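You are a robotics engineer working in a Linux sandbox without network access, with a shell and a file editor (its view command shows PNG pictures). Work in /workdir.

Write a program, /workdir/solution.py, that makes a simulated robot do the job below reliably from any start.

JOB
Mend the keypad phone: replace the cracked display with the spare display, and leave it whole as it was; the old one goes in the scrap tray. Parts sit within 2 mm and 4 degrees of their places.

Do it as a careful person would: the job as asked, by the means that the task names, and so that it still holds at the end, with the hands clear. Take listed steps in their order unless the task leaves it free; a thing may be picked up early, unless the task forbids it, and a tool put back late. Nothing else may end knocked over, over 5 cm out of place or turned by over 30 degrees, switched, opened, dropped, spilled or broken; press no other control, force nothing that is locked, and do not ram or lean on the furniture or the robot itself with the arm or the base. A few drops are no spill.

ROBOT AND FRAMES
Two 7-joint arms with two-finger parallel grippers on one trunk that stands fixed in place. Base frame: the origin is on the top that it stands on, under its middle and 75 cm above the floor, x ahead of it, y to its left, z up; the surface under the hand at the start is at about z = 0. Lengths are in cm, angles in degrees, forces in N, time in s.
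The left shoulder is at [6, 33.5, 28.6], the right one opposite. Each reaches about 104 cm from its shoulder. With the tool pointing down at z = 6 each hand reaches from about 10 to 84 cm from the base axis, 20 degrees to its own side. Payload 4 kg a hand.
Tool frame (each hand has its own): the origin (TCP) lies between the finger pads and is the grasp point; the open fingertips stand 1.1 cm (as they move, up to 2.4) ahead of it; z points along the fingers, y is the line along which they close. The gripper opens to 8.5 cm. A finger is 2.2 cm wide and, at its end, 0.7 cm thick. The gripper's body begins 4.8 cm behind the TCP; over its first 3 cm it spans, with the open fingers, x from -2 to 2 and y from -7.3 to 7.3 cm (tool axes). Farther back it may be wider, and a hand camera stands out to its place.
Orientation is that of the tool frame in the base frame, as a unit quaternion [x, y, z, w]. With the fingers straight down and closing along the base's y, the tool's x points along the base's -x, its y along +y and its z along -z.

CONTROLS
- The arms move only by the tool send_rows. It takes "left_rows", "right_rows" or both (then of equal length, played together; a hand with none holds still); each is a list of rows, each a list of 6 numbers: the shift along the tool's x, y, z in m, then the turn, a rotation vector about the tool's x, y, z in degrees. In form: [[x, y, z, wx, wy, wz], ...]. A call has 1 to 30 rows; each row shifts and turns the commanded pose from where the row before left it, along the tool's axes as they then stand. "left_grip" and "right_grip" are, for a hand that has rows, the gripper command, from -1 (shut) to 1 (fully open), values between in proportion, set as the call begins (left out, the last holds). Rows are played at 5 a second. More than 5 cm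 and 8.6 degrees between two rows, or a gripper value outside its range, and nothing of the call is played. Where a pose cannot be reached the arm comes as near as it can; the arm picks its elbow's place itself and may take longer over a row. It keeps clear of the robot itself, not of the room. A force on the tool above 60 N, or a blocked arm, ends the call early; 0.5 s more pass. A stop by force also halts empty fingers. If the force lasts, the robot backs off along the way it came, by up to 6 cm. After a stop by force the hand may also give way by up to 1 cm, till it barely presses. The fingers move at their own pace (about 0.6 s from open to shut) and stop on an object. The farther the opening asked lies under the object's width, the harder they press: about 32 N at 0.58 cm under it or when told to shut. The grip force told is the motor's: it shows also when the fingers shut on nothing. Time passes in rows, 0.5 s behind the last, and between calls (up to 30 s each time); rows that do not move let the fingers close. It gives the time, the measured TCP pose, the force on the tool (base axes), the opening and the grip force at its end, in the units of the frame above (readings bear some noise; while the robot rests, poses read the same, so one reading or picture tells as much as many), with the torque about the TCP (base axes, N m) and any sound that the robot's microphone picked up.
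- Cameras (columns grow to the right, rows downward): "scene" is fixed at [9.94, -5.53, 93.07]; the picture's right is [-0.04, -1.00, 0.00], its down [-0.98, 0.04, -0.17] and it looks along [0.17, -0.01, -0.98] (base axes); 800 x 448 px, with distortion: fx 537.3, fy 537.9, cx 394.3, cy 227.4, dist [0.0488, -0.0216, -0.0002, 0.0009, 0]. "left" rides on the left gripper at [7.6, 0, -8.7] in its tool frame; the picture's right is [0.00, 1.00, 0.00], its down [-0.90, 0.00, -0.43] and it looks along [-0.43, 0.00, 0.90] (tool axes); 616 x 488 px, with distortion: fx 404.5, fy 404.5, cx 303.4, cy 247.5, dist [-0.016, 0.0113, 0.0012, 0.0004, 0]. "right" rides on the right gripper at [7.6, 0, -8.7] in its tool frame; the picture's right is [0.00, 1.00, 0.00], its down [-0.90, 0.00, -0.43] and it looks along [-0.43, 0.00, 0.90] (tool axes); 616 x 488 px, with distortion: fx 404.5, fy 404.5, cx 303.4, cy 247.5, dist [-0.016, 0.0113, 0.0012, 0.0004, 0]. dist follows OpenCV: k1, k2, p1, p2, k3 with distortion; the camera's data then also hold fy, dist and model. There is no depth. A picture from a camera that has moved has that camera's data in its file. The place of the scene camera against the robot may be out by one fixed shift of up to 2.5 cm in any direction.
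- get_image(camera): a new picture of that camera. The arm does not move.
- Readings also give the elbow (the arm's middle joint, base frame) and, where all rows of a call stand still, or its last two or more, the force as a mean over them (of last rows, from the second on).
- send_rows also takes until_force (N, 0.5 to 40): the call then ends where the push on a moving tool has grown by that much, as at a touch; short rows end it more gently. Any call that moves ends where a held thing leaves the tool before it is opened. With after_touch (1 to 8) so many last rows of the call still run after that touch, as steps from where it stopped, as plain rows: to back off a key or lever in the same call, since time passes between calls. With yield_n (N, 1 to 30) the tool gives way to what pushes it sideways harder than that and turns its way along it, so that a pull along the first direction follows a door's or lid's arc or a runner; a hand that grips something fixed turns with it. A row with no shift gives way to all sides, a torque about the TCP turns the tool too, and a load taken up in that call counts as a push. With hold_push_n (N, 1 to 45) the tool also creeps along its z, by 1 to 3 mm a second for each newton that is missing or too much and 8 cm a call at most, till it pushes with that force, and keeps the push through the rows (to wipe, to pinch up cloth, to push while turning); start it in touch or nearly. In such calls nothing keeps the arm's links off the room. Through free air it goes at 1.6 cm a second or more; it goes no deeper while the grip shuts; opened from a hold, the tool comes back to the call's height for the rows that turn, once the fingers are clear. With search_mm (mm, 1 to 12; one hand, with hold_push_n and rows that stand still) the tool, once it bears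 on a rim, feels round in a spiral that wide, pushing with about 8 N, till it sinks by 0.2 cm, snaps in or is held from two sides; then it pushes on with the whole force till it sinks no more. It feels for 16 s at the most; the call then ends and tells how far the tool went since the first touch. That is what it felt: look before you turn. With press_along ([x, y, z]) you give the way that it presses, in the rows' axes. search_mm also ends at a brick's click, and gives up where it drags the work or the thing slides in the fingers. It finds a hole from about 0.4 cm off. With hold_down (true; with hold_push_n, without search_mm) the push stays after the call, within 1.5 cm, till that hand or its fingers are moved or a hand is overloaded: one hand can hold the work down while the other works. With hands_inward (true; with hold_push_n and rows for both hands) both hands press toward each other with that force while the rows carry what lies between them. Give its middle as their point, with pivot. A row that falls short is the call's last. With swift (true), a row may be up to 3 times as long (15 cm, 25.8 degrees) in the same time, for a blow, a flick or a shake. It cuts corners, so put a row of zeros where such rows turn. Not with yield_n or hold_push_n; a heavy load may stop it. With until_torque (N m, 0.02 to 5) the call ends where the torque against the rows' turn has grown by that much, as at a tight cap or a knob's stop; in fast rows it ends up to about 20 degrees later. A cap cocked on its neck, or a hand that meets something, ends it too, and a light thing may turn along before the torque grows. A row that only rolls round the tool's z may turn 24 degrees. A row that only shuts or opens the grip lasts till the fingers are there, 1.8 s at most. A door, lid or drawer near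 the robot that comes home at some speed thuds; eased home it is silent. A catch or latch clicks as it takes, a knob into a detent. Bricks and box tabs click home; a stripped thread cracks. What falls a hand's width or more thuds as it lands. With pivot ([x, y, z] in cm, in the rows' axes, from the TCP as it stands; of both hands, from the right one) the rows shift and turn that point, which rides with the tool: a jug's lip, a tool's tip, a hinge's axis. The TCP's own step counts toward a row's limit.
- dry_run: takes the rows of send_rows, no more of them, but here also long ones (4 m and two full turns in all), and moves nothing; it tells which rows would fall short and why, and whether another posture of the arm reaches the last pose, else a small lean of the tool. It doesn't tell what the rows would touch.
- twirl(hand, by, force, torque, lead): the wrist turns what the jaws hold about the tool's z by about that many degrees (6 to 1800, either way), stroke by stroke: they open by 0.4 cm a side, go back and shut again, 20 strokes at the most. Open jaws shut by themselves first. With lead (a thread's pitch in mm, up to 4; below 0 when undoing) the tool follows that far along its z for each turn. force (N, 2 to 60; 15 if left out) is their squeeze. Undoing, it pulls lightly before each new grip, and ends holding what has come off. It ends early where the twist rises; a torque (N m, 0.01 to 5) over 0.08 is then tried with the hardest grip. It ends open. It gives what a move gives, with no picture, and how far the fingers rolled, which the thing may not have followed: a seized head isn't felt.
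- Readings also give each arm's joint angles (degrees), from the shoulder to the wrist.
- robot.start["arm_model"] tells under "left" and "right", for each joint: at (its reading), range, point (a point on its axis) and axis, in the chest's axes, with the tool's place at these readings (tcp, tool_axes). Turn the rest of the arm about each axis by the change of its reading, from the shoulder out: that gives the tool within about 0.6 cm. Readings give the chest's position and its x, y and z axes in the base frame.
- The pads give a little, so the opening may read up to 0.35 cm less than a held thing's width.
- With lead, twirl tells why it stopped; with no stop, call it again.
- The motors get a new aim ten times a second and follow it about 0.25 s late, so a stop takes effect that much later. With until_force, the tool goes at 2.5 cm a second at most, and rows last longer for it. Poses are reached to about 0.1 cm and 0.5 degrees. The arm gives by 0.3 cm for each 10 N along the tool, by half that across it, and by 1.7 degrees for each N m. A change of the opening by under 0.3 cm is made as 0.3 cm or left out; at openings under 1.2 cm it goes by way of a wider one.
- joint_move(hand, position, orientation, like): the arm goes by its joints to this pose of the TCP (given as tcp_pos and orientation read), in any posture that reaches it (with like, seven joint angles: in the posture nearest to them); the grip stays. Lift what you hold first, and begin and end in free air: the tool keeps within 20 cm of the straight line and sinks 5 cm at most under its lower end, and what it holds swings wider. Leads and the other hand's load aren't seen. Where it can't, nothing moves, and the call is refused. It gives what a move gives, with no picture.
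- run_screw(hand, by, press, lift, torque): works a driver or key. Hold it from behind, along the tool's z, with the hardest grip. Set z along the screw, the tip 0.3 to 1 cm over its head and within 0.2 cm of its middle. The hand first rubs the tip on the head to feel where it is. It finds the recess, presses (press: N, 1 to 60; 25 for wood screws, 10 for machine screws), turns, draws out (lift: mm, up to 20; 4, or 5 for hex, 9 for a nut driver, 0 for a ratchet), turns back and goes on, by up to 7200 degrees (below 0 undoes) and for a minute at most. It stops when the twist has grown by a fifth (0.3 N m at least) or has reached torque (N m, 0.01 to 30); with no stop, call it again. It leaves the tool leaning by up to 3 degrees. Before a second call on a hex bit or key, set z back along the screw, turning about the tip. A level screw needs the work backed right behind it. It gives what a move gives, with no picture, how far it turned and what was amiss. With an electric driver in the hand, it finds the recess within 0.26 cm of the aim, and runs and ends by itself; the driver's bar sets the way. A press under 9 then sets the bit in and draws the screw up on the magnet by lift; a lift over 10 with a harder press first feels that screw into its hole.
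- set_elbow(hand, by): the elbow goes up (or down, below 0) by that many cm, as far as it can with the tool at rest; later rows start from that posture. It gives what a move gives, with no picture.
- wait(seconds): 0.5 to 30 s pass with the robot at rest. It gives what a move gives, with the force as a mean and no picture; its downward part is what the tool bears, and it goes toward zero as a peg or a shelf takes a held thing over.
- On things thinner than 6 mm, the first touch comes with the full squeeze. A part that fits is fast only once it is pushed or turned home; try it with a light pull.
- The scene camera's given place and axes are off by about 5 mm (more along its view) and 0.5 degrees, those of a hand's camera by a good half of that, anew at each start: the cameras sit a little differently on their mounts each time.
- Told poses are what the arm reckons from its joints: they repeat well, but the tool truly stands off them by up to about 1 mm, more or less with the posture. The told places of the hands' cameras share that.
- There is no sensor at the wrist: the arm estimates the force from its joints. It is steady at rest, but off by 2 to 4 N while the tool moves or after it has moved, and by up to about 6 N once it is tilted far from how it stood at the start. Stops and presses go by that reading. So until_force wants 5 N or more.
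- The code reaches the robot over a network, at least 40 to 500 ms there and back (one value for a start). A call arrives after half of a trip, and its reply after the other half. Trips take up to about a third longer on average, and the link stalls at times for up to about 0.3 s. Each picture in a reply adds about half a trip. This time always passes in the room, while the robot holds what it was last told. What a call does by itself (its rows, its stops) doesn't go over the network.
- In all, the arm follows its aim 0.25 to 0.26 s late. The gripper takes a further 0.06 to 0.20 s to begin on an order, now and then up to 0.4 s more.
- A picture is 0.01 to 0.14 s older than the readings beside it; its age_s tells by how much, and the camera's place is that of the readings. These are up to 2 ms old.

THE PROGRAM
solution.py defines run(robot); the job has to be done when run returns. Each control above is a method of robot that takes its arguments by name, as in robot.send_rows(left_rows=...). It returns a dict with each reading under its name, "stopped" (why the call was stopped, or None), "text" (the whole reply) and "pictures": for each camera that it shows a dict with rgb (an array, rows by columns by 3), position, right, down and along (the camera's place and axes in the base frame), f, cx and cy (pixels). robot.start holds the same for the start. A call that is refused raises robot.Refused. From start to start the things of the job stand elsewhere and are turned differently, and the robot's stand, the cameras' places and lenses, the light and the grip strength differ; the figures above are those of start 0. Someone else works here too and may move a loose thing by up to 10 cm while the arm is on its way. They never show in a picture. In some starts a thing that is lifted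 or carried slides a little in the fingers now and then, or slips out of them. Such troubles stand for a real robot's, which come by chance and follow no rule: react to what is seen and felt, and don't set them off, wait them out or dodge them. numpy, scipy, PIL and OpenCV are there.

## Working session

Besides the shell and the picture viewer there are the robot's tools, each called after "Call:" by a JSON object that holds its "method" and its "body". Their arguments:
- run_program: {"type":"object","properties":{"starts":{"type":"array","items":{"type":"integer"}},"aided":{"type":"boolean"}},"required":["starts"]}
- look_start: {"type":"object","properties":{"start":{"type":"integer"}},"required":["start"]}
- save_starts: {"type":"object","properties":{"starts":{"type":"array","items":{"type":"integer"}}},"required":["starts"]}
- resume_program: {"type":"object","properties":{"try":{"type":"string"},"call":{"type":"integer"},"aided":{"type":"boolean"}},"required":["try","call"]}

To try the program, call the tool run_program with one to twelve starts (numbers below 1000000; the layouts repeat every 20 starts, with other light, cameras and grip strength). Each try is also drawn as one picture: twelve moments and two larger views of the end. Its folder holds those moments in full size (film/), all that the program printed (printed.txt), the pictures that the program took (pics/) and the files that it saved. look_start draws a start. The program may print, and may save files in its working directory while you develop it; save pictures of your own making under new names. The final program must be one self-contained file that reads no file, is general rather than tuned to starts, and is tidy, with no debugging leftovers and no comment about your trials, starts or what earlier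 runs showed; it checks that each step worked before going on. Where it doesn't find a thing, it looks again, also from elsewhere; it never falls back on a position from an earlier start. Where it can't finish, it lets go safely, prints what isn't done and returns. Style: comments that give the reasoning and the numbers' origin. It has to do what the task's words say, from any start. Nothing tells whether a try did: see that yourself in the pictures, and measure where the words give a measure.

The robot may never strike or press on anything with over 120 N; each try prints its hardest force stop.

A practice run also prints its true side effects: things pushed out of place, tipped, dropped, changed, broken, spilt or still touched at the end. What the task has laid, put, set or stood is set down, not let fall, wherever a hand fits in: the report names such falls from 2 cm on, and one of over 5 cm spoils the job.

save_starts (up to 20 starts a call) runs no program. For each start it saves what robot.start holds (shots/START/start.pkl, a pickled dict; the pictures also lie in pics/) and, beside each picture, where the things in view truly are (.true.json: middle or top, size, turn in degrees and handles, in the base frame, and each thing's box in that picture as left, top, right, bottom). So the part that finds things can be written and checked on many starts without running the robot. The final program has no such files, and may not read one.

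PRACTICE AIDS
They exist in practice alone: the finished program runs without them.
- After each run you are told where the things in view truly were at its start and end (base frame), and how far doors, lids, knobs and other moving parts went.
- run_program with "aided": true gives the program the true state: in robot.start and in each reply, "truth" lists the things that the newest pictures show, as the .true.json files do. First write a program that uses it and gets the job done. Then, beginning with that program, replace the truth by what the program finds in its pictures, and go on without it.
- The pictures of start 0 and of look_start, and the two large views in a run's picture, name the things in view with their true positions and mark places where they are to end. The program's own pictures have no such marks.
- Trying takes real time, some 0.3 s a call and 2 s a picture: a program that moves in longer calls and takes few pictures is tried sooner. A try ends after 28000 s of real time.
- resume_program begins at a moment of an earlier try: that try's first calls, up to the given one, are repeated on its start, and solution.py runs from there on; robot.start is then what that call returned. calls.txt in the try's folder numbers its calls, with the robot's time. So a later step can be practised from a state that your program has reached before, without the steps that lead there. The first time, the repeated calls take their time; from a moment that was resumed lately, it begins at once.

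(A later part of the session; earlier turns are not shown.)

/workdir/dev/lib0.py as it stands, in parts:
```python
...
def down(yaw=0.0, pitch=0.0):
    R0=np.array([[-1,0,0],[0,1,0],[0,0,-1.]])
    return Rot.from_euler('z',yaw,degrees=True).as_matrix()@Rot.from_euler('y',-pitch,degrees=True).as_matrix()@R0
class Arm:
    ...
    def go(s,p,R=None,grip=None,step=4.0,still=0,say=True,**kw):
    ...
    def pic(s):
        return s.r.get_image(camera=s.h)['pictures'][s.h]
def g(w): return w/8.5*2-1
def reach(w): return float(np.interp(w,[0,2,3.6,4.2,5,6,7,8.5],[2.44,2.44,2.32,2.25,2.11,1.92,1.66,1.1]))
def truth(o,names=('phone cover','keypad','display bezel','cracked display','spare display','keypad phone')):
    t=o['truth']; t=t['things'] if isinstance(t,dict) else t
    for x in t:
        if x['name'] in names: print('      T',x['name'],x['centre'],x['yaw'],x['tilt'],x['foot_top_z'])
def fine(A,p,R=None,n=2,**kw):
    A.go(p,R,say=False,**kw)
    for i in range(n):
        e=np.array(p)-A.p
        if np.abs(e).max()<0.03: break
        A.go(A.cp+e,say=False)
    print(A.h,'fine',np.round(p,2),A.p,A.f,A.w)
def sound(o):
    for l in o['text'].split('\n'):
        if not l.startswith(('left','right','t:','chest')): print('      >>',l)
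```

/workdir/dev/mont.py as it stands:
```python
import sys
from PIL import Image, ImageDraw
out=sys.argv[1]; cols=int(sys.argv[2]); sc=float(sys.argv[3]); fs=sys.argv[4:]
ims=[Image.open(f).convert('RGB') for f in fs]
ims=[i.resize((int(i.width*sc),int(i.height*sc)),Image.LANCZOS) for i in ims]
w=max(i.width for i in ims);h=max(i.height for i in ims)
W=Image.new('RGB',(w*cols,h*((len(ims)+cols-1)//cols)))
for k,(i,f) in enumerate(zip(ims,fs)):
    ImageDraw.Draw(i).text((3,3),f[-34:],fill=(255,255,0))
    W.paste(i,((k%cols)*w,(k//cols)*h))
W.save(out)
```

Call:
{"method": "run_program", "body": {"starts": [0], "aided": true}}

```text
start 0: the program ran to its end; ended at 29 s after 23 calls; force stops 0; side effects: kp cover is still touched; picture: runs/004_start0/film.png
truly, at the start (base frame, cm): spare display middle [26.5, 11.3, 1.3], turned -86.0 degrees; keypad middle [26.2, -5.0, 2.3], turned -90.0 degrees; display bezel middle [31.3, -5.0, 2.2], turned -90.0 degrees; phone cover middle [28.8, -5.0, 2.2], turned -90.0 degrees; cracked display middle [31.5, -5.0, 2.2], turned -90.0 degrees; scrap top [27.6, -21.6, 0.4], turned -90.0 degrees; leaflet middle [57.3, -4.9, 13.3], turned -97.0 degrees; scrap tray middle [27.6, -21.6, 1.1], turned -90.0 degrees; parts mat middle [31.6, 16.2, 0.6], turned -86.0 degrees; keypad phone middle [28.8, -5.0, 1.5], turned -90.0 degrees
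truly, at the end (base frame, cm): spare display middle [26.5, 11.3, 1.3], turned -86.0 degrees; keypad middle [26.2, -5.0, 2.3], turned -90.0 degrees; display bezel middle [31.2, -5.0, 2.2], turned -90.0 degrees; phone cover middle [28.7, -5.0, 7.5], turned -90.0 degrees; cracked display middle [31.5, -5.0, 2.2], turned -90.0 degrees; scrap top [27.6, -21.6, 0.4], turned -90.0 degrees; keypad phone middle [28.8, -5.0, 1.5], turned -90.0 degrees; scrap tray middle [27.6, -21.6, 1.1], turned -90.0 degrees; parts mat middle [31.6, 16.2, 0.6], turned -86.0 degrees; leaflet middle [57.3, -4.9, 13.3], turned -97.0 degrees
30.79 -20.79  10.06] rot err [ -6.93   7.37 -19.52] f [-1.2  0.5 -1.7] w 8.5 0.1 stop None t 4.8 []
left go [33  3 15] at [33.01  3.08 14.94] rot err [ 0.11 -0.11  0.  ] f [ 1.4 -1.   0.1] w 8.5 0.0 stop None t 6.8 []
left go [28.8 -5.   8. ] at [28.78 -4.97  7.91] rot err [ 0.    0.   -0.11] f [1.  0.2 1.7] w 6.23 0.1 stop None t 8.4 []
left fine [28.8  -5.    4.06] [28.82 -4.94  4.02] [-0.5 -2.6  2. ] 6.23
left go [28.77 -5.    4.11] at [28.81 -4.96  4.04] rot err [-0.11 -0.11  0.  ] f [ 0.3 -2.5  1.5] w 5.0 19.3 stop None t 15.3 []
left go [28.77 -5.    4.31] at [28.81 -4.95  4.09] rot err [-0.11 -0.11  0.  ] f [ 0.8 -3.8 -3.7] w 5.0 19.0 stop None t 17.8 []
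      T phone cover [28.8, -5.0, 2.3] -90.0 0 [1.9, 2.7]
      T keypad phone [28.8, -5.0, 1.6] -90.0 0 [1.1, 2.1]
left go [28.77 -5.    4.51] at [28.82 -4.98  4.44] rot err [-0.11 -0.11  0.  ] f [-1.4 -2.8  1.1] w 5.0 19.0 stop None t 19.3 []
      >> heard: pop
      T phone cover [28.8, -5.0, 2.6] -90.0 0 [2.2, 3.1]
      T keypad phone [28.8, -5.0, 1.5] -90.0 0 [1.0, 2.1]
left go [28.77 -5.    4.71] at [28.81 -4.93  4.7 ] rot err [-0.11 -0.11  0.  ] f [ 1.8 -1.5  0.9] w 5.0 18.7 stop None t 20.7 []
      T phone cover [28.8, -4.9, 2.9] -90.0 0 [2.5, 3.3]
      T keypad phone [28.8, -5.0, 1.5] -90.0 0 [1.0, 2.1]
left go [28.77 -5.    4.91] at [28.81 -4.96  4.91] rot err [-0.11 -0.11  0.  ] f [ 1.1 -0.4  0.2] w 5.0 18.7 stop None t 22.2 []
      T phone cover [28.8, -5.0, 3.1] -90.0 0 [2.7, 3.5]
      T keypad phone [28.8, -5.0, 1.5] -90.0 0 [1.0, 2.1]
left go [28.77 -5.    5.11] at [28.82 -4.94  5.09] rot err [-0.11 -0.11  0.  ] f [-0.4 -0.1 -0.3] w 5.0 19.4 stop None t 23.7 []
      T phone cover [28.8, -5.0, 3.3] -90.0 0 [2.9, 3.7]
      T keypad phone [28.8, -5.0, 1.5] -90.0 0 [1.0, 2.1]
left go [28.77 -5.    5.31] at [28.8  -4.95  5.27] rot err [-0.11 -0.11  0.  ] f [-0.1 -0.3  0.6] w 5.0 19.4 stop None t 25.2 []
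      T phone cover [28.8, -5.0, 3.5] -90.0 0 [3.1, 3.9]
      T keypad phone [28.8, -5.0, 1.5] -90.0 0 [1.0, 2.1]
left go [28.77 -5.    9.31] at [28.79 -5.01  9.36] rot err [-0.11 -0.11  0.  ] f [-1.  -1.5  0. ] w 5.0 18.9 stop None t 27.9 []
      T spare display [26.5, 11.3, 1.3] -86.0 0 [1.1, 1.5]
      T keypad [26.2, -5.0, 2.3] -90.0 0 [2.0, 2.7]
      T display bezel [31.2, -5.0, 2.2] -90.0 0 [2.0, 2.4]
      T phone cover [28.8, -5.0, 7.5] -90.0 0 [7.1, 8.0]
      T cracked display [31.5, -5.0, 2.2] -90.0 0 [2.0, 2.4]
      T keypad phone [28.8, -5.0, 1.5] -90.0 0 [1.0, 2.1]
```

```bash
cd /workdir; head -3 runs/004_start0/printed.txt; P=runs/004_start0/pics; python3 dev/mont.py /tmp/a.png 3 1 $(ls $P/*_left.png | tail -4|sed 2d) $(ls $P/*_right.png | tail -4|sed 2d)
```

```text
right go [ 36 -30  20] at [ 35.94 -30.01  20.  ] rot err [-0.23 -0.23 -0.11] f [ 1.3 -1.  -0.8] w 8.5 0.0 stop None t 1.3 []
right go [ 29 -18   7] at [ 30.79 -20.79  10.06] rot err [ -6.93   7.37 -19.52] f [-1.2  0.5 -1.7] w 8.5 0.1 stop None t 4.8 []
left go [33  3 15] at [33.01  3.08 14.94] rot err [ 0.11 -0.11  0.  ] f [ 1.4 -1.   0.1] w 8.5 0.0 stop None t 6.8 []
```

View /tmp/a.png

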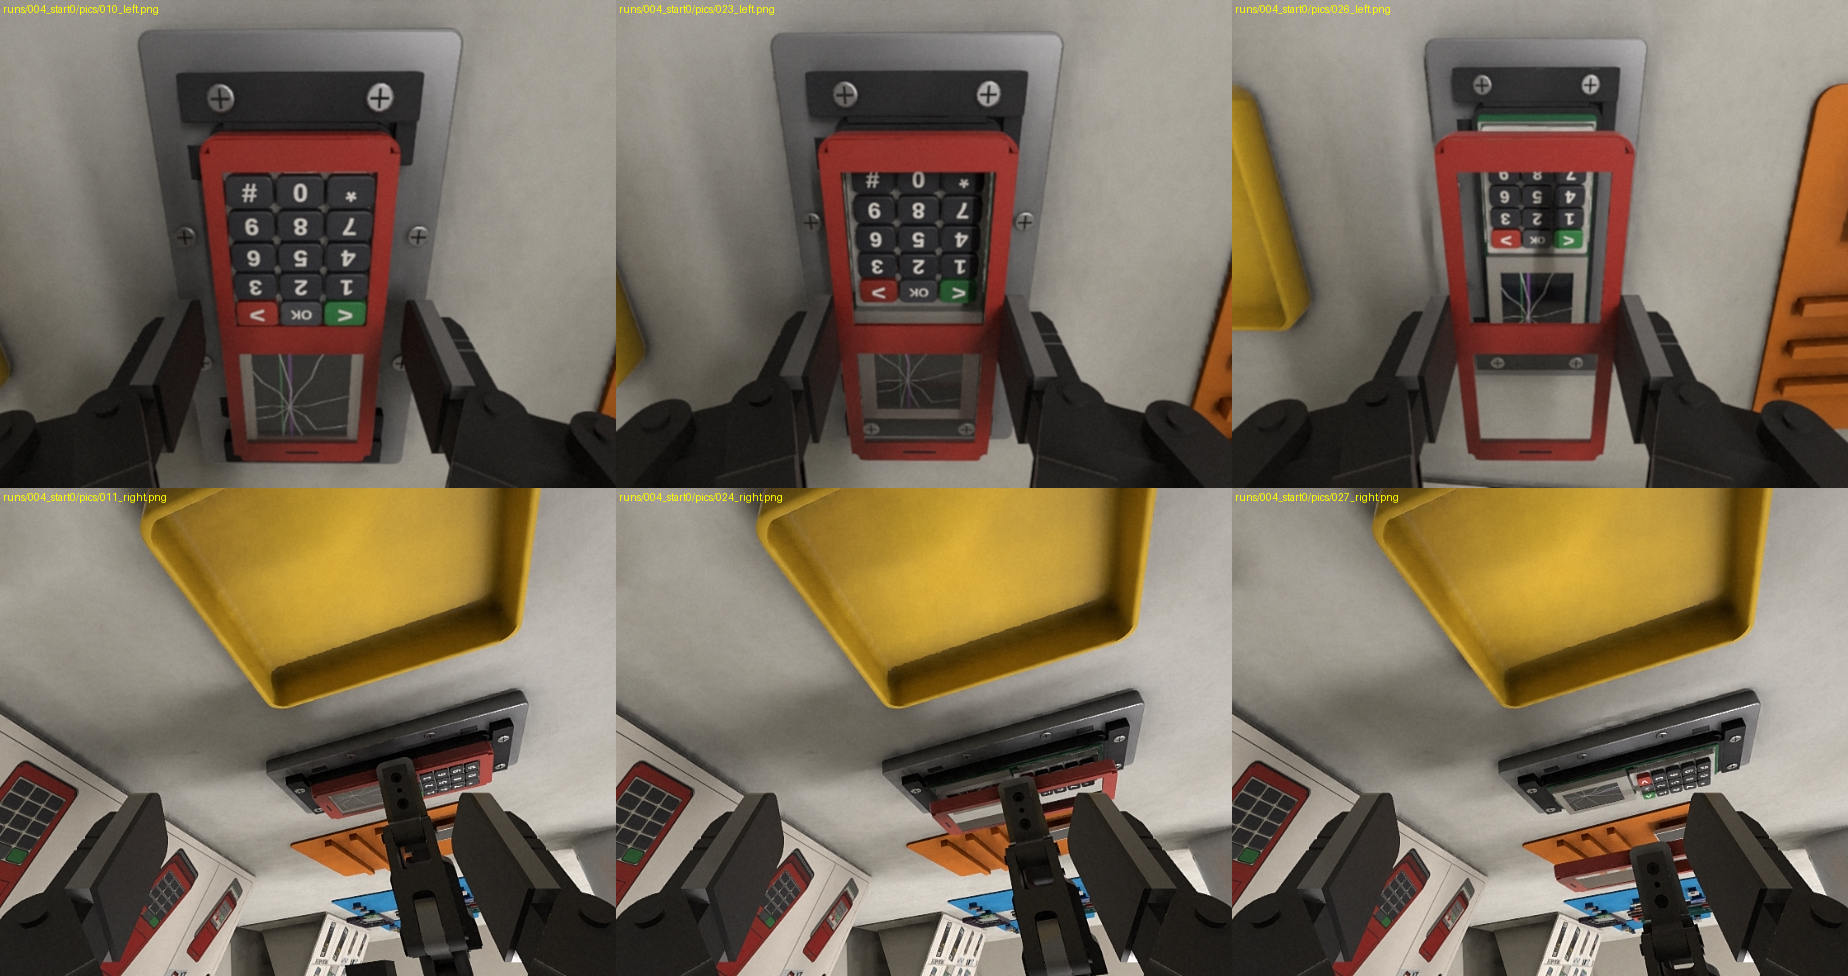

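```bash
cd /workdir; cat > dev/e4.py <<'EOF'
def views(L,x,y):
    L.go([x,y,6],down(0,0),grip=1,say=False); L.pic()
    L.go([x-3.5,y,5.0],down(0,-25),say=False); L.pic()
    L.go([x,y-1,5.0],down(-70,15),say=False); L.pic()
    L.go([x,y,7],down(0,0),say=False)
def put(L,x,y,z,w):
    L.go([x,y,L.cp[2]])
    L.go([x,y,z+1.0],step=1)
    L.go([x,y,z-1],step=0.2,until_force=5)
    L.pic()
    o=L.go(L.cp,grip=g(w),still=3); 
    o=L.go(L.cp+[0,0,4],step=1); truth(o); L.pic()
def take(L,x,y,ztip,w,sq=0.5):
    L.go([x,y,8],grip=g(w+1.2))
    fine(L,[x,y,ztip+reach(w)],step=1)
    L.pic()
    sound(L.go(L.cp,grip=g(w-sq),still=3))
    for i in range(3):
        o=L.go(L.cp+[0,0,0.25],step=0.1); sound(o); truth(o)
    o=L.go(L.cp+[0,0,4],step=1); truth(o); L.pic()
def run(robot):
    L=Arm(robot,'left'); R=Arm(robot,'right')
    put(L,34,20.5,3.3,6.2)
    L.go([28.8,-5,8])
    views(L,26,-5); views(L,31,-5)
    take(L,26.2,-5,2.08,4.2)
    put(L,25.5,20,2.6,5.4)
    L.go([28.8,-5,8])
    views(L,30,-5)
    take(L,31.5,-5,2.1,4.3)
    put(L,35,13,3.4,5.5)
    L.go([28.8,-5,8])
    views(L,30,-5)
    take(L,31.5,-5,2.12,3.6)
    put(L,27.6,-21.6,2.7,4.6)
    L.go([28.8,-5,8])
    views(L,26,-5); views(L,31,-5)
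    L.go([30,16,16]); L.pic()
EOF
cat dev/lib0.py dev/e4.py > solution.py; tail -3 runs/004_start0/calls.txt
```

```text
21 27.9 s send_rows
22 28.2 s get_image
23 28.8 s get_image
```

Call:
{"method": "resume_program", "body": {"try": "004_start0", "call": 21, "aided": true}}

```text
start 0: the program ran to its end; ended at 189 s after 109 calls; force stops 0; side effects: none; picture: runs/005_start0/film.png
truly, at the start (base frame, cm): spare display middle [26.5, 11.3, 1.3], turned -86.0 degrees; keypad middle [26.2, -5.0, 2.3], turned -90.0 degrees; display bezel middle [31.3, -5.0, 2.2], turned -90.0 degrees; phone cover middle [28.8, -5.0, 2.2], turned -90.0 degrees; cracked display middle [31.5, -5.0, 2.2], turned -90.0 degrees; scrap top [27.6, -21.6, 0.4], turned -90.0 degrees; leaflet middle [57.3, -4.9, 13.3], turned -97.0 degrees; scrap tray middle [27.6, -21.6, 1.1], turned -90.0 degrees; parts mat middle [31.6, 16.2, 0.6], turned -86.0 degrees; keypad phone middle [28.8, -5.0, 1.5], turned -90.0 degrees
truly, at the end (base frame, cm): spare display middle [26.5, 11.3, 1.3], turned -86.0 degrees; keypad middle [26.4, -4.9, 2.4], turned -88.0 degrees; display bezel middle [34.7, 12.9, 1.2], turned -90.0 degrees; phone cover middle [34.0, 20.6, 1.4], turned -90.0 degrees; cracked display middle [28.1, -19.2, 0.6], turned -85.0 degrees; scrap top [27.6, -21.6, 0.4], turned -90.0 degrees; scrap tray middle [27.6, -21.6, 1.1], turned -90.0 degrees; parts mat middle [31.6, 16.2, 0.6], turned -86.0 degrees; keypad phone middle [28.8, -5.0, 1.5], turned -90.0 degrees; leaflet middle [57.3, -4.9, 13.3], turned -97.0 degrees; shield can middle [44.5, 47.2, 1.2], turned -90.0 degrees; short cover plate middle [26.1, 51.2, 1.2], turned -90.0 degrees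; aerial module middle [35.9, 51.4, 1.3], turned -90.0 degrees; parts mat middle [35.3, 53.0, 0.6], turned -90.0 degrees; card reader middle [44.5, 52.6, 1.2], turned -90.0 degrees; side key module middle [35.9, 56.2, 1.3], turned -90.0 degrees
49 -5.08  5.12] at [31.45 -4.97  5.16] rot err [ 0.   -0.11  0.  ] f [ 0.1 -1.2 -0.5] w 3.6 20.3 stop None t 151.7 []
      T spare display [26.5, 11.3, 1.3] -86.0 0 [1.1, 1.5]
      T keypad [26.4, -4.9, 2.4] -88.0 1 [2.0, 2.9]
      T display bezel [34.7, 12.9, 1.2] -90.0 0 [1.0, 1.5]
      T phone cover [34.0, 20.6, 1.4] -90.0 0 [1.0, 1.8]
      T cracked display [31.4, -5.0, 2.9] -90.0 0 [2.6, 3.1]
      T keypad phone [28.8, -5.0, 1.5] -90.0 0 [1.0, 2.1]
left go [31.49 -5.08  9.12] at [31.46 -5.04  9.17] rot err [ 0.   -0.11  0.11] f [ 1.  -1.9 -0.7] w 3.6 20.4 stop None t 153.3 []
      T spare display [26.5, 11.3, 1.3] -86.0 0 [1.1, 1.5]
      T keypad [26.4, -4.9, 2.4] -88.0 1 [2.0, 2.9]
      T display bezel [34.7, 12.9, 1.2] -90.0 0 [1.0, 1.5]
      T phone cover [34.0, 20.6, 1.4] -90.0 0 [1.0, 1.8]
      T cracked display [31.4, -5.0, 6.9] -90.0 0 [6.7, 7.1]
      T keypad phone [28.8, -5.0, 1.5] -90.0 0 [1.0, 2.1]
left go [ 27.6  -21.6    9.12] at [ 28.51 -19.14   8.2 ] rot err [0.23 0.34 1.03] f [ 6.3 33.4 -5.2] w 3.6 20.1 stop None t 155.7 []
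left go [ 27.6 -21.6   3.7] at [ 28.51 -19.11   8.04] rot err [0.11 0.23 1.15] f [ 1.1 -0.5  3.2] w 3.11 1.2 stop stopped in row 1 (left hand): the held thing left the tool; the commanded pose is now the measured one t 157.1 []
    t: 157.1
left go [ 27.6 -21.6   1.7] at [ 28.55 -19.22   7.87] rot err [-0.46 -0.    0.  ] f [ 1.4 -0.2  2.2] w 3.11 0.0 stop stopped in row 3 (left hand): the force on the tool changed by as much as was asked (hand on the other arm); the commanded pose now lies on the row's line, as far along as the tool got t 158.7 []
    t: 158.7
left go [ 28.55 -19.22   7.87] at [ 28.56 -19.06   7.83] rot err [0.46 0.   0.11] f [1.4 3.  1.4] w 4.58 0.0 stop None t 161.2 []
left go [ 28.55 -19.22  11.87] at [ 28.39 -18.67  10.41] rot err [3.89 0.61 0.11] f [  2.9   1.8 -24.5] w 4.41 0.0 stop None t 163.1 []
      T spare display [26.5, 11.3, 1.3] -86.0 0 [1.1, 1.5]
      T keypad [26.4, -4.9, 2.4] -88.0 1 [2.0, 2.9]
      T display bezel [34.7, 12.9, 1.2] -90.0 0 [1.0, 1.5]
      T phone cover [34.0, 20.6, 1.4] -90.0 0 [1.0, 1.8]
      T cracked display [28.1, -19.2, 0.6] -85.0 0 [0.4, 0.8]
      T keypad phone [28.8, -5.0, 1.5] -90.0 0 [1.0, 2.1]
left go [28.8 -5.   8. ] at [28.74 -4.86  8.1 ] rot err [ 0.34 -0.11 -0.11] f [-0.3  0.   0.7] w 4.65 0.1 stop None t 165.2 []
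left go [30 16 16] at [29.94 16.1  16.26] rot err [ 0.11 -0.11  0.  ] f [ 1.1 -0.8  0. ] w 8.5 0.1 stop None t 188.1 []
```

```bash
cd /workdir; grep -v -E 'T (spare|keypad phone|phone cover)' runs/005_start0/printed.txt | cut -c1-170 | head -90; ls runs/005_start0/pics/*left.png | wc -l;  P=runs/005_start0/pics; python3 dev/mont.py /tmp/a.png 3 1 $(ls $P/*_left.png | tail -n +2| head -12)
```

```text
left go [34.   20.5   9.35] at [34.   20.63  9.42] rot err [0.34 0.12 0.46] f [ 0.8 -2.7  0.4] w 5.0 18.8 stop None t 30.3 []
left go [34.  20.5  4.3] at [33.97 20.59  4.39] rot err [ 0.34  0.11 -0.11] f [-1.2 -1.8 -0.8] w 5.0 18.8 stop None t 32.4 []
left go [34.  20.5  2.3] at [34.06 20.57  3.24] rot err [ 0.34  0.11 -0.11] f [-0.7  0.3  0.8] w 5.0 18.9 stop stopped in row 8 (left hand): the force on the tool changed
    t: 34.8
left go [34.06 20.57  3.24] at [34.   20.59  3.21] rot err [0. 0. 0.] f [-0.7 -0.7  1.7] w 6.19 0.2 stop None t 37.1 []
left go [34.06 20.57  7.24] at [34.02 20.63  7.25] rot err [-0.   -0.11  0.11] f [ 0.3 -2.2  0.2] w 6.19 0.0 stop None t 38.8 []
      T keypad [26.2, -5.0, 2.3] -90.0 0 [2.0, 2.7]
      T display bezel [31.2, -5.0, 2.2] -90.0 0 [2.0, 2.4]
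      T cracked display [31.5, -5.0, 2.2] -90.0 0 [2.0, 2.4]
left go [28.8 -5.   8. ] at [28.82 -4.97  7.96] rot err [ 0.23 -0.    0.  ] f [ 1.4 -0.9  1.3] w 6.19 0.1 stop None t 41.6 []
left go [26.2 -5.   8. ] at [26.27 -4.95  8.07] rot err [-0.23 -0.23  0.23] f [ 1.  -2.4  1.8] w 5.39 0.1 stop None t 63.2 []
left fine [26.2  -5.    4.33] [26.22 -4.96  4.35] [ 0.1 -1.1  0.6] 5.39
left go [26.07 -4.98  4.31] at [26.22 -4.96  4.38] rot err [-0.23  0.    0.34] f [ 0.  -0.8  1.1] w 4.13 16.6 stop None t 69.5 []
left go [26.07 -4.98  4.56] at [26.22 -4.94  4.58] rot err [-0.34  0.    0.34] f [ 0.9 -2.   0.5] w 4.13 16.7 stop None t 71.0 []
      T keypad [26.2, -5.0, 2.6] -90.0 0 [2.2, 3.0]
      T display bezel [31.2, -5.0, 2.2] -90.0 0 [2.0, 2.4]
      T cracked display [31.5, -5.0, 2.2] -90.0 0 [2.0, 2.4]
left go [26.07 -4.98  4.81] at [26.19 -4.95  4.84] rot err [-0.34  0.    0.34] f [ 1.8 -2.2  0.1] w 4.13 15.9 stop None t 72.4 []
      T keypad [26.2, -5.0, 2.8] -90.0 0 [2.4, 3.2]
      T display bezel [31.2, -5.0, 2.2] -90.0 0 [2.0, 2.4]
      T cracked display [31.5, -5.0, 2.2] -90.0 0 [2.0, 2.4]
left go [26.07 -4.98  5.06] at [26.17 -4.93  5.05] rot err [-0.34  0.    0.34] f [ 1.4 -0.4  1.4] w 3.71 0.1 stop stopped in row 3 (left hand): the held thing left the to
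    t: 74.0
      >> stopped in row 3 (left hand): the held thing left the tool; the commanded pose is now the measured one
      T keypad [26.2, -5.0, 2.3] -90.0 0 [2.0, 2.7]
      T display bezel [31.2, -5.0, 2.2] -90.0 0 [2.0, 2.4]
      T cracked display [31.5, -5.0, 2.2] -90.0 0 [2.0, 2.4]
left go [26.17 -4.93  9.05] at [26.18 -4.93  9.03] rot err [ 0.   -0.11  0.  ] f [-0.5 -1.2  0. ] w 3.71 0.1 stop None t 75.8 []
      T keypad [26.2, -5.0, 2.3] -90.0 0 [2.0, 2.7]
      T display bezel [31.2, -5.0, 2.2] -90.0 0 [2.0, 2.4]
      T cracked display [31.5, -5.0, 2.2] -90.0 0 [2.0, 2.4]
left go [25.5  20.    9.05] at [25.54 20.    9.09] rot err [-0.11 -0.12 -0.11] f [-0.8 -2.4  0.2] w 3.71 0.0 stop None t 78.7 []
left go [25.5 20.   3.6] at [25.58 20.02  3.58] rot err [ 0.11  0.11 -0.11] f [-0.7 -2.5 -0.1] w 3.71 0.0 stop None t 80.7 []
left go [25.5 20.   1.6] at [25.61 20.04  2.6 ] rot err [ 0.11  0.   -0.11] f [ 1.2 -0.4  2.9] w 3.74 0.2 stop stopped in row 7 (left hand): the force on the tool changed
    t: 82.9
left go [25.61 20.04  2.6 ] at [25.61 20.04  2.6 ] rot err [0. 0. 0.] f [ 0.7 -0.4  1.4] w 5.42 0.0 stop None t 85.3 []
left go [25.61 20.04  6.6 ] at [25.55 20.02  6.61] rot err [ 0.   -0.11  0.  ] f [-0.3 -1.7  1.5] w 5.42 0.1 stop None t 86.9 []
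      T keypad [26.2, -5.0, 2.3] -90.0 0 [2.0, 2.7]
      T display bezel [31.2, -5.0, 2.2] -90.0 0 [2.0, 2.4]
      T cracked display [31.5, -5.0, 2.2] -90.0 0 [2.0, 2.4]
left go [28.8 -5.   8. ] at [28.71 -5.07  8.01] rot err [0.23 0.12 0.11] f [-0.6 -1.7  1.2] w 5.42 0.2 stop None t 89.7 []
left go [31.5 -5.   8. ] at [31.5  -4.96  8.03] rot err [0. 0. 0.] f [-1.4 -0.3  2. ] w 5.53 0.0 stop None t 101.5 []
left fine [31.5  -5.    4.33] [31.56 -4.94  4.26] [-0.7 -1.7  0.8] 5.53
left go [31.53 -5.01  4.28] at [31.54 -4.95  4.26] rot err [-0.11  0.    0.  ] f [ 0.2 -2.1  1.8] w 4.27 19.2 stop None t 108.2 []
left go [31.53 -5.01  4.53] at [31.53 -5.01  4.53] rot err [-0.11  0.    0.  ] f [-1.3 -1.7  0.4] w 4.27 19.2 stop None t 109.6 []
      >> heard: pop
      T keypad [26.2, -5.0, 2.5] -90.0 3 [2.0, 3.0]
      T display bezel [31.2, -5.0, 2.5] -90.0 0 [2.2, 2.7]
      T cracked display [31.5, -5.0, 2.2] -90.0 0 [2.0, 2.4]
left go [31.53 -5.01  4.78] at [31.52 -4.99  4.78] rot err [-0.11  0.    0.  ] f [ 0.1 -1.9  0.3] w 4.27 18.9 stop None t 111.1 []
      T keypad [26.2, -5.0, 2.6] -90.0 6 [2.0, 3.3]
      T display bezel [31.2, -5.0, 2.7] -90.0 0 [2.5, 3.0]
      T cracked display [31.5, -5.0, 2.2] -90.0 0 [2.0, 2.4]
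left go [31.53 -5.01  5.03] at [31.5  -5.    4.99] rot err [-0.11  0.    0.  ] f [ 1.1 -0.3  0.3] w 4.27 19.4 stop None t 112.5 []
      T keypad [26.2, -5.0, 2.7] -90.0 8 [2.0, 3.5]
      T display bezel [31.2, -5.0, 2.9] -90.0 0 [2.7, 3.2]
      T cracked display [31.5, -5.0, 2.2] -90.0 0 [2.0, 2.4]
left go [31.53 -5.01  9.03] at [31.49 -4.97  9.06] rot err [-0.11  0.    0.  ] f [ 1.2 -1.2  0.6] w 4.27 19.5 stop None t 114.2 []
      T keypad [26.4, -4.9, 2.4] -88.0 1 [2.0, 2.9]
      T display bezel [31.2, -5.0, 7.0] -90.0 0 [6.7, 7.2]
      T cracked display [31.5, -5.0, 2.2] -90.0 0 [2.0, 2.4]
left go [35.   13.    9.03] at [35.   12.92  9.  ] rot err [0. 0. 0.] f [ 0.3 -1.4 -0.3] w 4.27 19.0 stop None t 117.4 []
left go [35.  13.   4.4] at [34.97 12.94  4.4 ] rot err [0. 0. 0.] f [-0.4 -1.9  1.5] w 4.27 19.4 stop None t 119.2 []
left go [35.  13.   2.4] at [35.01 12.94  3.27] rot err [0. 0. 0.] f [ 1.2 -2.3  1.8] w 4.27 18.6 stop stopped in row 8 (left hand): the force on the tool changed by as m
    t: 121.8
left go [35.01 12.94  3.27] at [34.91 12.95  3.27] rot err [0. 0. 0.] f [ 1.7 -1.6  1.7] w 5.53 0.1 stop None t 125.1 []
left go [35.01 12.94  7.27] at [34.92 13.02  7.34] rot err [-0.11 -0.11  0.  ] f [-0.6 -0.1  0.2] w 5.53 0.0 stop None t 126.7 []
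      T keypad [26.4, -4.9, 2.4] -88.0 1 [2.0, 2.9]
      T display bezel [34.7, 12.9, 1.2] -90.0 0 [1.0, 1.5]
      T cracked display [31.5, -5.0, 2.2] -90.0 0 [2.0, 2.4]
left go [28.8 -5.   8. ] at [28.72 -4.98  7.98] rot err [0.23 0.   0.11] f [ 0.  -1.8  0.3] w 5.53 0.0 stop None t 129.1 []
left go [31.5 -5.   8. ] at [31.43 -4.91  8.03] rot err [ 0.   -0.11  0.  ] f [ 0.5 -2.1  0. ] w 4.83 0.1 stop None t 140.9 []
left fine [31.5  -5.    4.44] [31.49 -5.02  4.37] [-1.5 -2.2 -0.2] 4.83
left go [31.49 -5.08  4.37] at [31.5  -5.02  4.39] rot err [ 0.   -0.11  0.  ] f [-1.1 -2.  -0.2] w 3.6 21.4 stop None t 147.3 []
left go [31.49 -5.08  4.62] at [31.46 -5.    4.67] rot err [ 0.   -0.11  0.  ] f [ 0.7 -1.6 -1.1] w 3.6 20.1 stop None t 148.8 []
      T keypad [26.4, -4.9, 2.4] -88.0 1 [2.0, 2.9]
      T display bezel [34.7, 12.9, 1.2] -90.0 0 [1.0, 1.5]
      T cracked display [31.4, -5.0, 2.4] -90.0 0 [2.2, 2.6]
left go [31.49 -5.08  4.87] at [31.45 -5.01  4.85] rot err [ 0.   -0.11  0.  ] f [ 0.5 -2.9 -0.6] w 3.6 20.0 stop None t 150.2 []
      T keypad [26.4, -4.9, 2.4] -88.0 1 [2.0, 2.9]
      T display bezel [34.7, 12.9, 1.2] -90.0 0 [1.0, 1.5]
      T cracked display [31.4, -5.0, 2.6] -90.0 0 [2.4, 2.8]
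left go [31.49 -5.08  5.12] at [31.45 -4.97  5.16] rot err [ 0.   -0.11  0.  ] f [ 0.1 -1.2 -0.5] w 3.6 20.3 stop None t 151.7 []
      T keypad [26.4, -4.9, 2.4] -88.0 1 [2.0, 2.9]
      T display bezel [34.7, 12.9, 1.2] -90.0 0 [1.0, 1.5]
      T cracked display [31.4, -5.0, 2.9] -90.0 0 [2.6, 3.1]
left go [31.49 -5.08  9.12] at [31.46 -5.04  9.17] rot err [ 0.   -0.11  0.11] f [ 1.  -1.9 -0.7] w 3.6 20.4 stop None t 153.3 []
      T keypad [26.4, -4.9, 2.4] -88.0 1 [2.0, 2.9]
      T display bezel [34.7, 12.9, 1.2] -90.0 0 [1.0, 1.5]
      T cracked display [31.4, -5.0, 6.9] -90.0 0 [6.7, 7.1]
33
```

View /tmp/a.png

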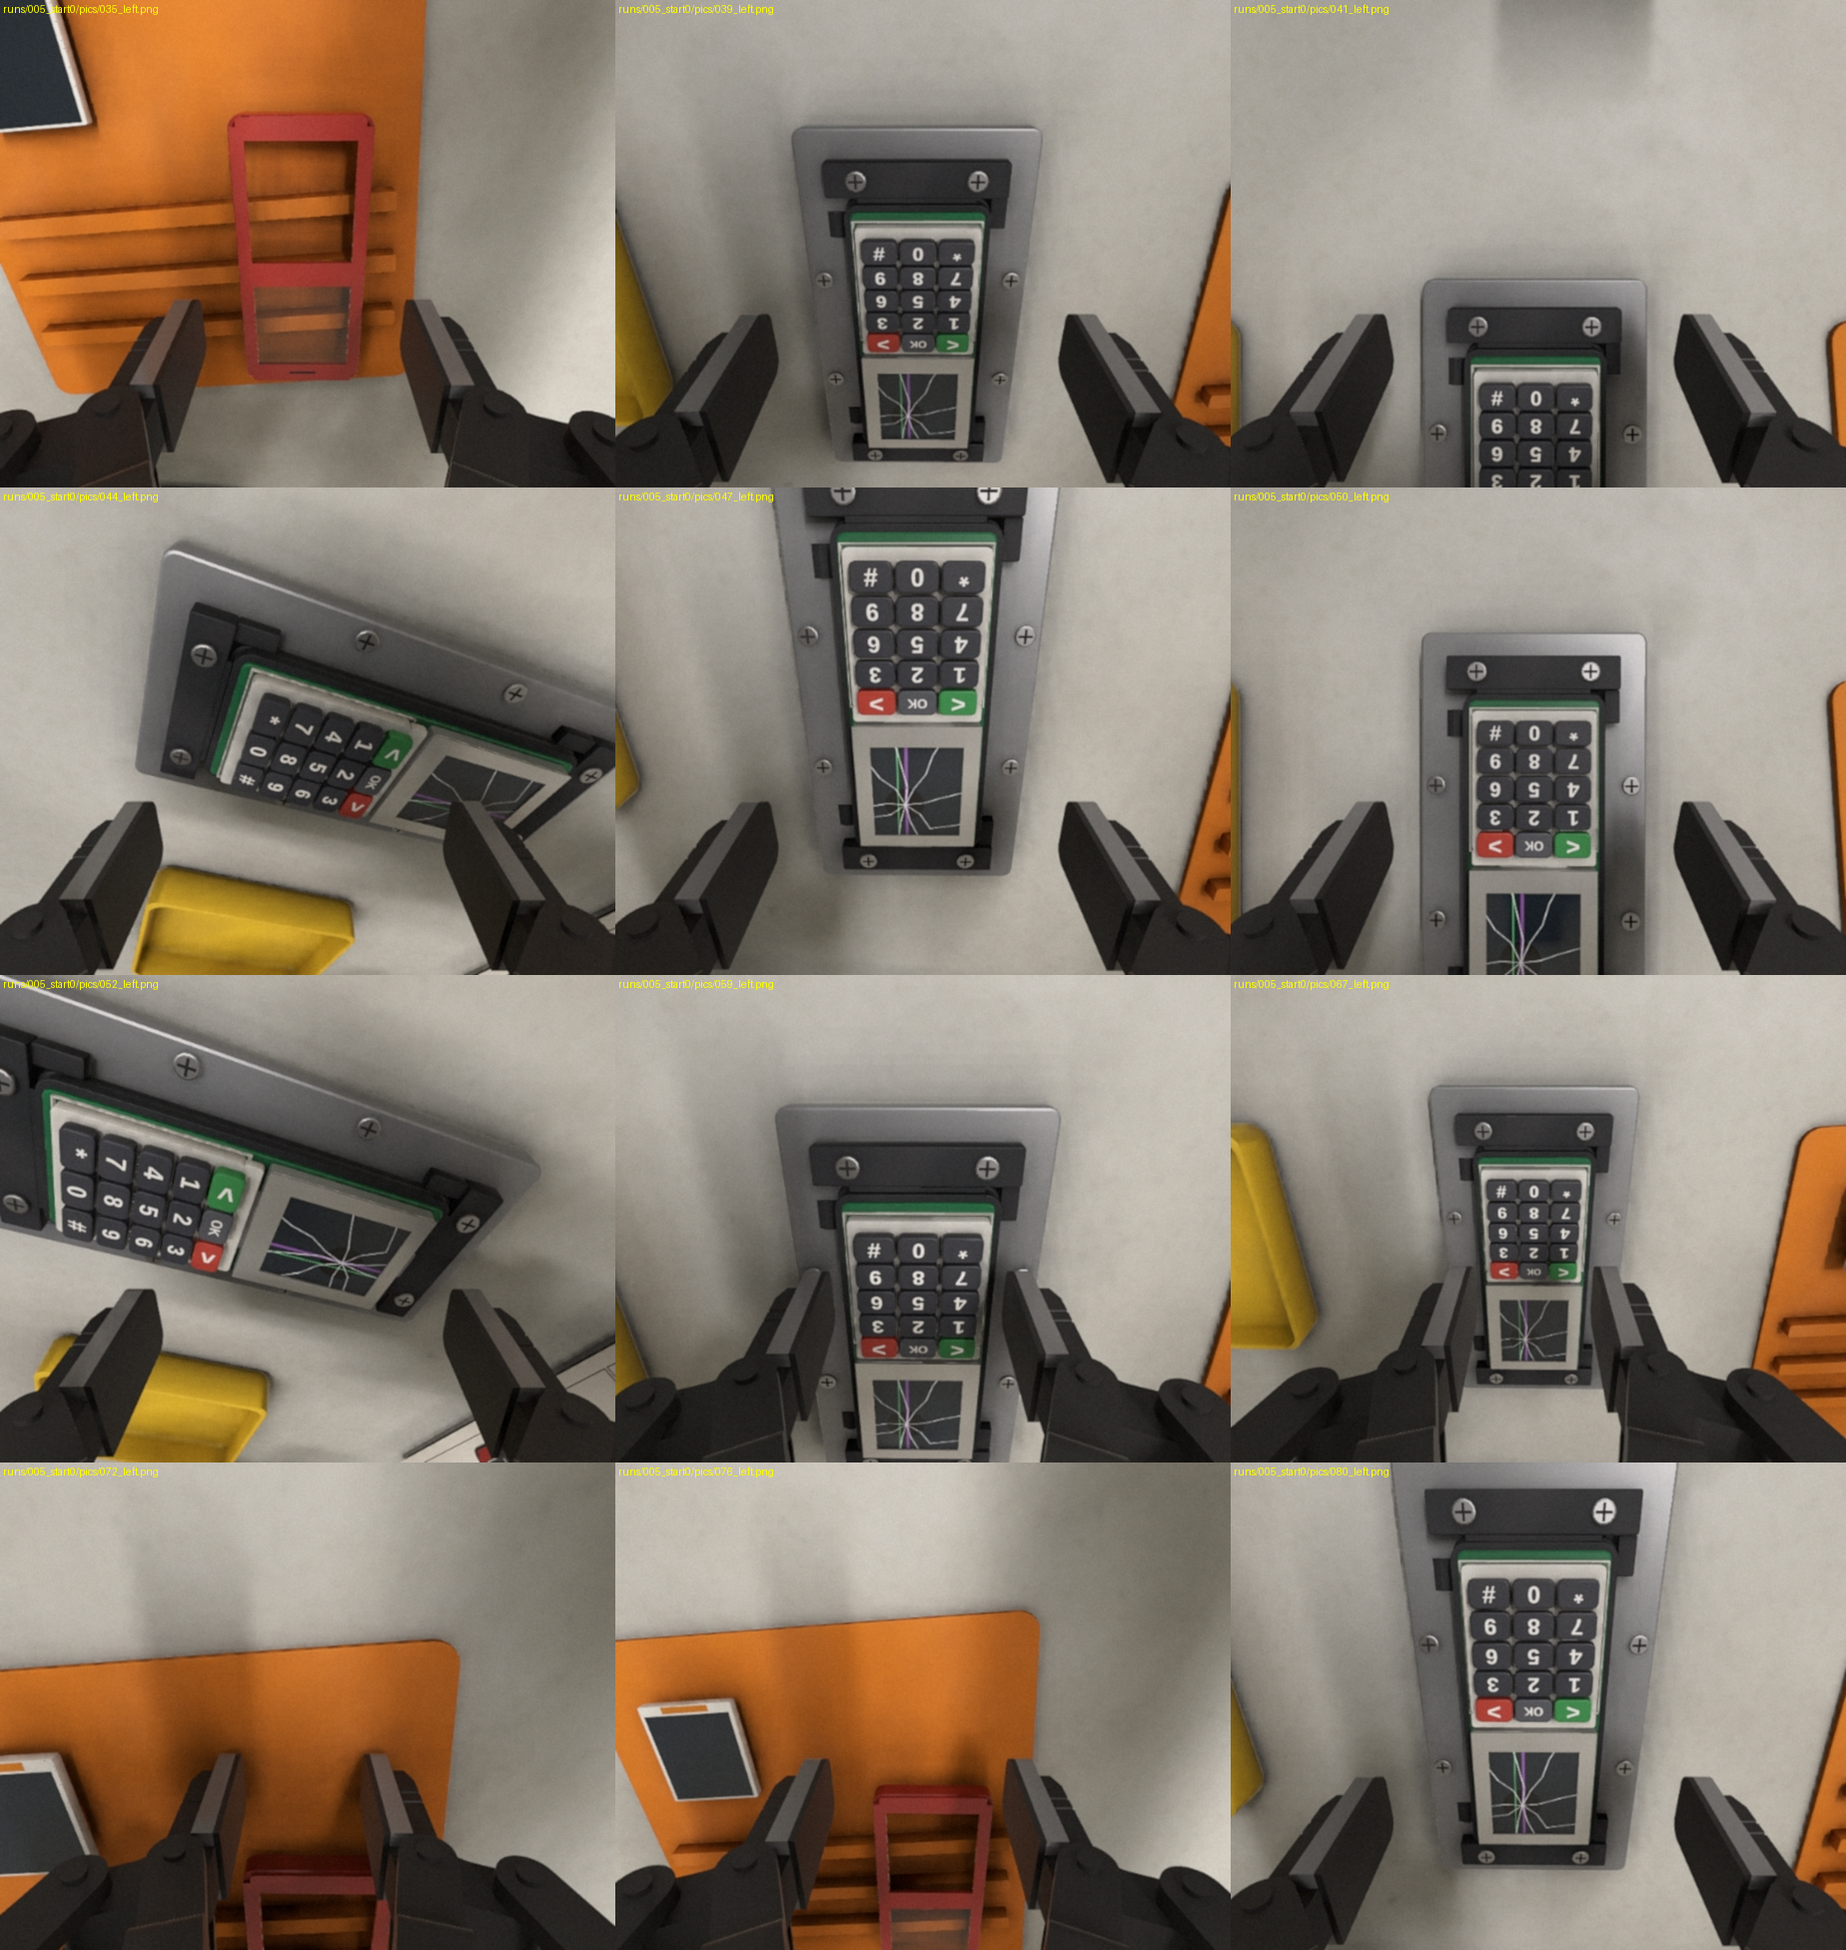

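```bash
cd /workdir; ls runs/005_start0/pics/*left.png | tail -20 | xargs -n1 basename | tr '\n' ' '; python3 -c "
from PIL import Image
P='runs/005_start0/pics/'
W=Image.new('RGB',(1800,1500))
W.paste(Image.open(P+'052_left.png').crop((20,70,520,340)).resize((1500,810),Image.LANCZOS),(0,0))
W.paste(Image.open(P+'044_left.png').crop((160,110,460,340)).resize((900,690),Image.LANCZOS),(0,810))
W.paste(Image.open(P+'047_left.png').crop((190,20,420,250)).resize((690,690),Image.LANCZOS),(900,810))
W.save('/tmp/a.png')
"; P=runs/005_start0/pics; python3 dev/mont.py /tmp/b.png 3 1 $(ls $P/*_left.png | tail -18| sed -n '2p;4p;7p;8p;14,18p')
```

```text
082_left.png 085_left.png 092_left.png 099_left.png 104_left.png 108_left.png 111_left.png 114_left.png 116_left.png 123_left.png 130_left.png 135_left.png 138_left.png 142_left.png 144_left.png 146_left.png 150_left.png 152_left.png 154_left.png 158_left.png 
```

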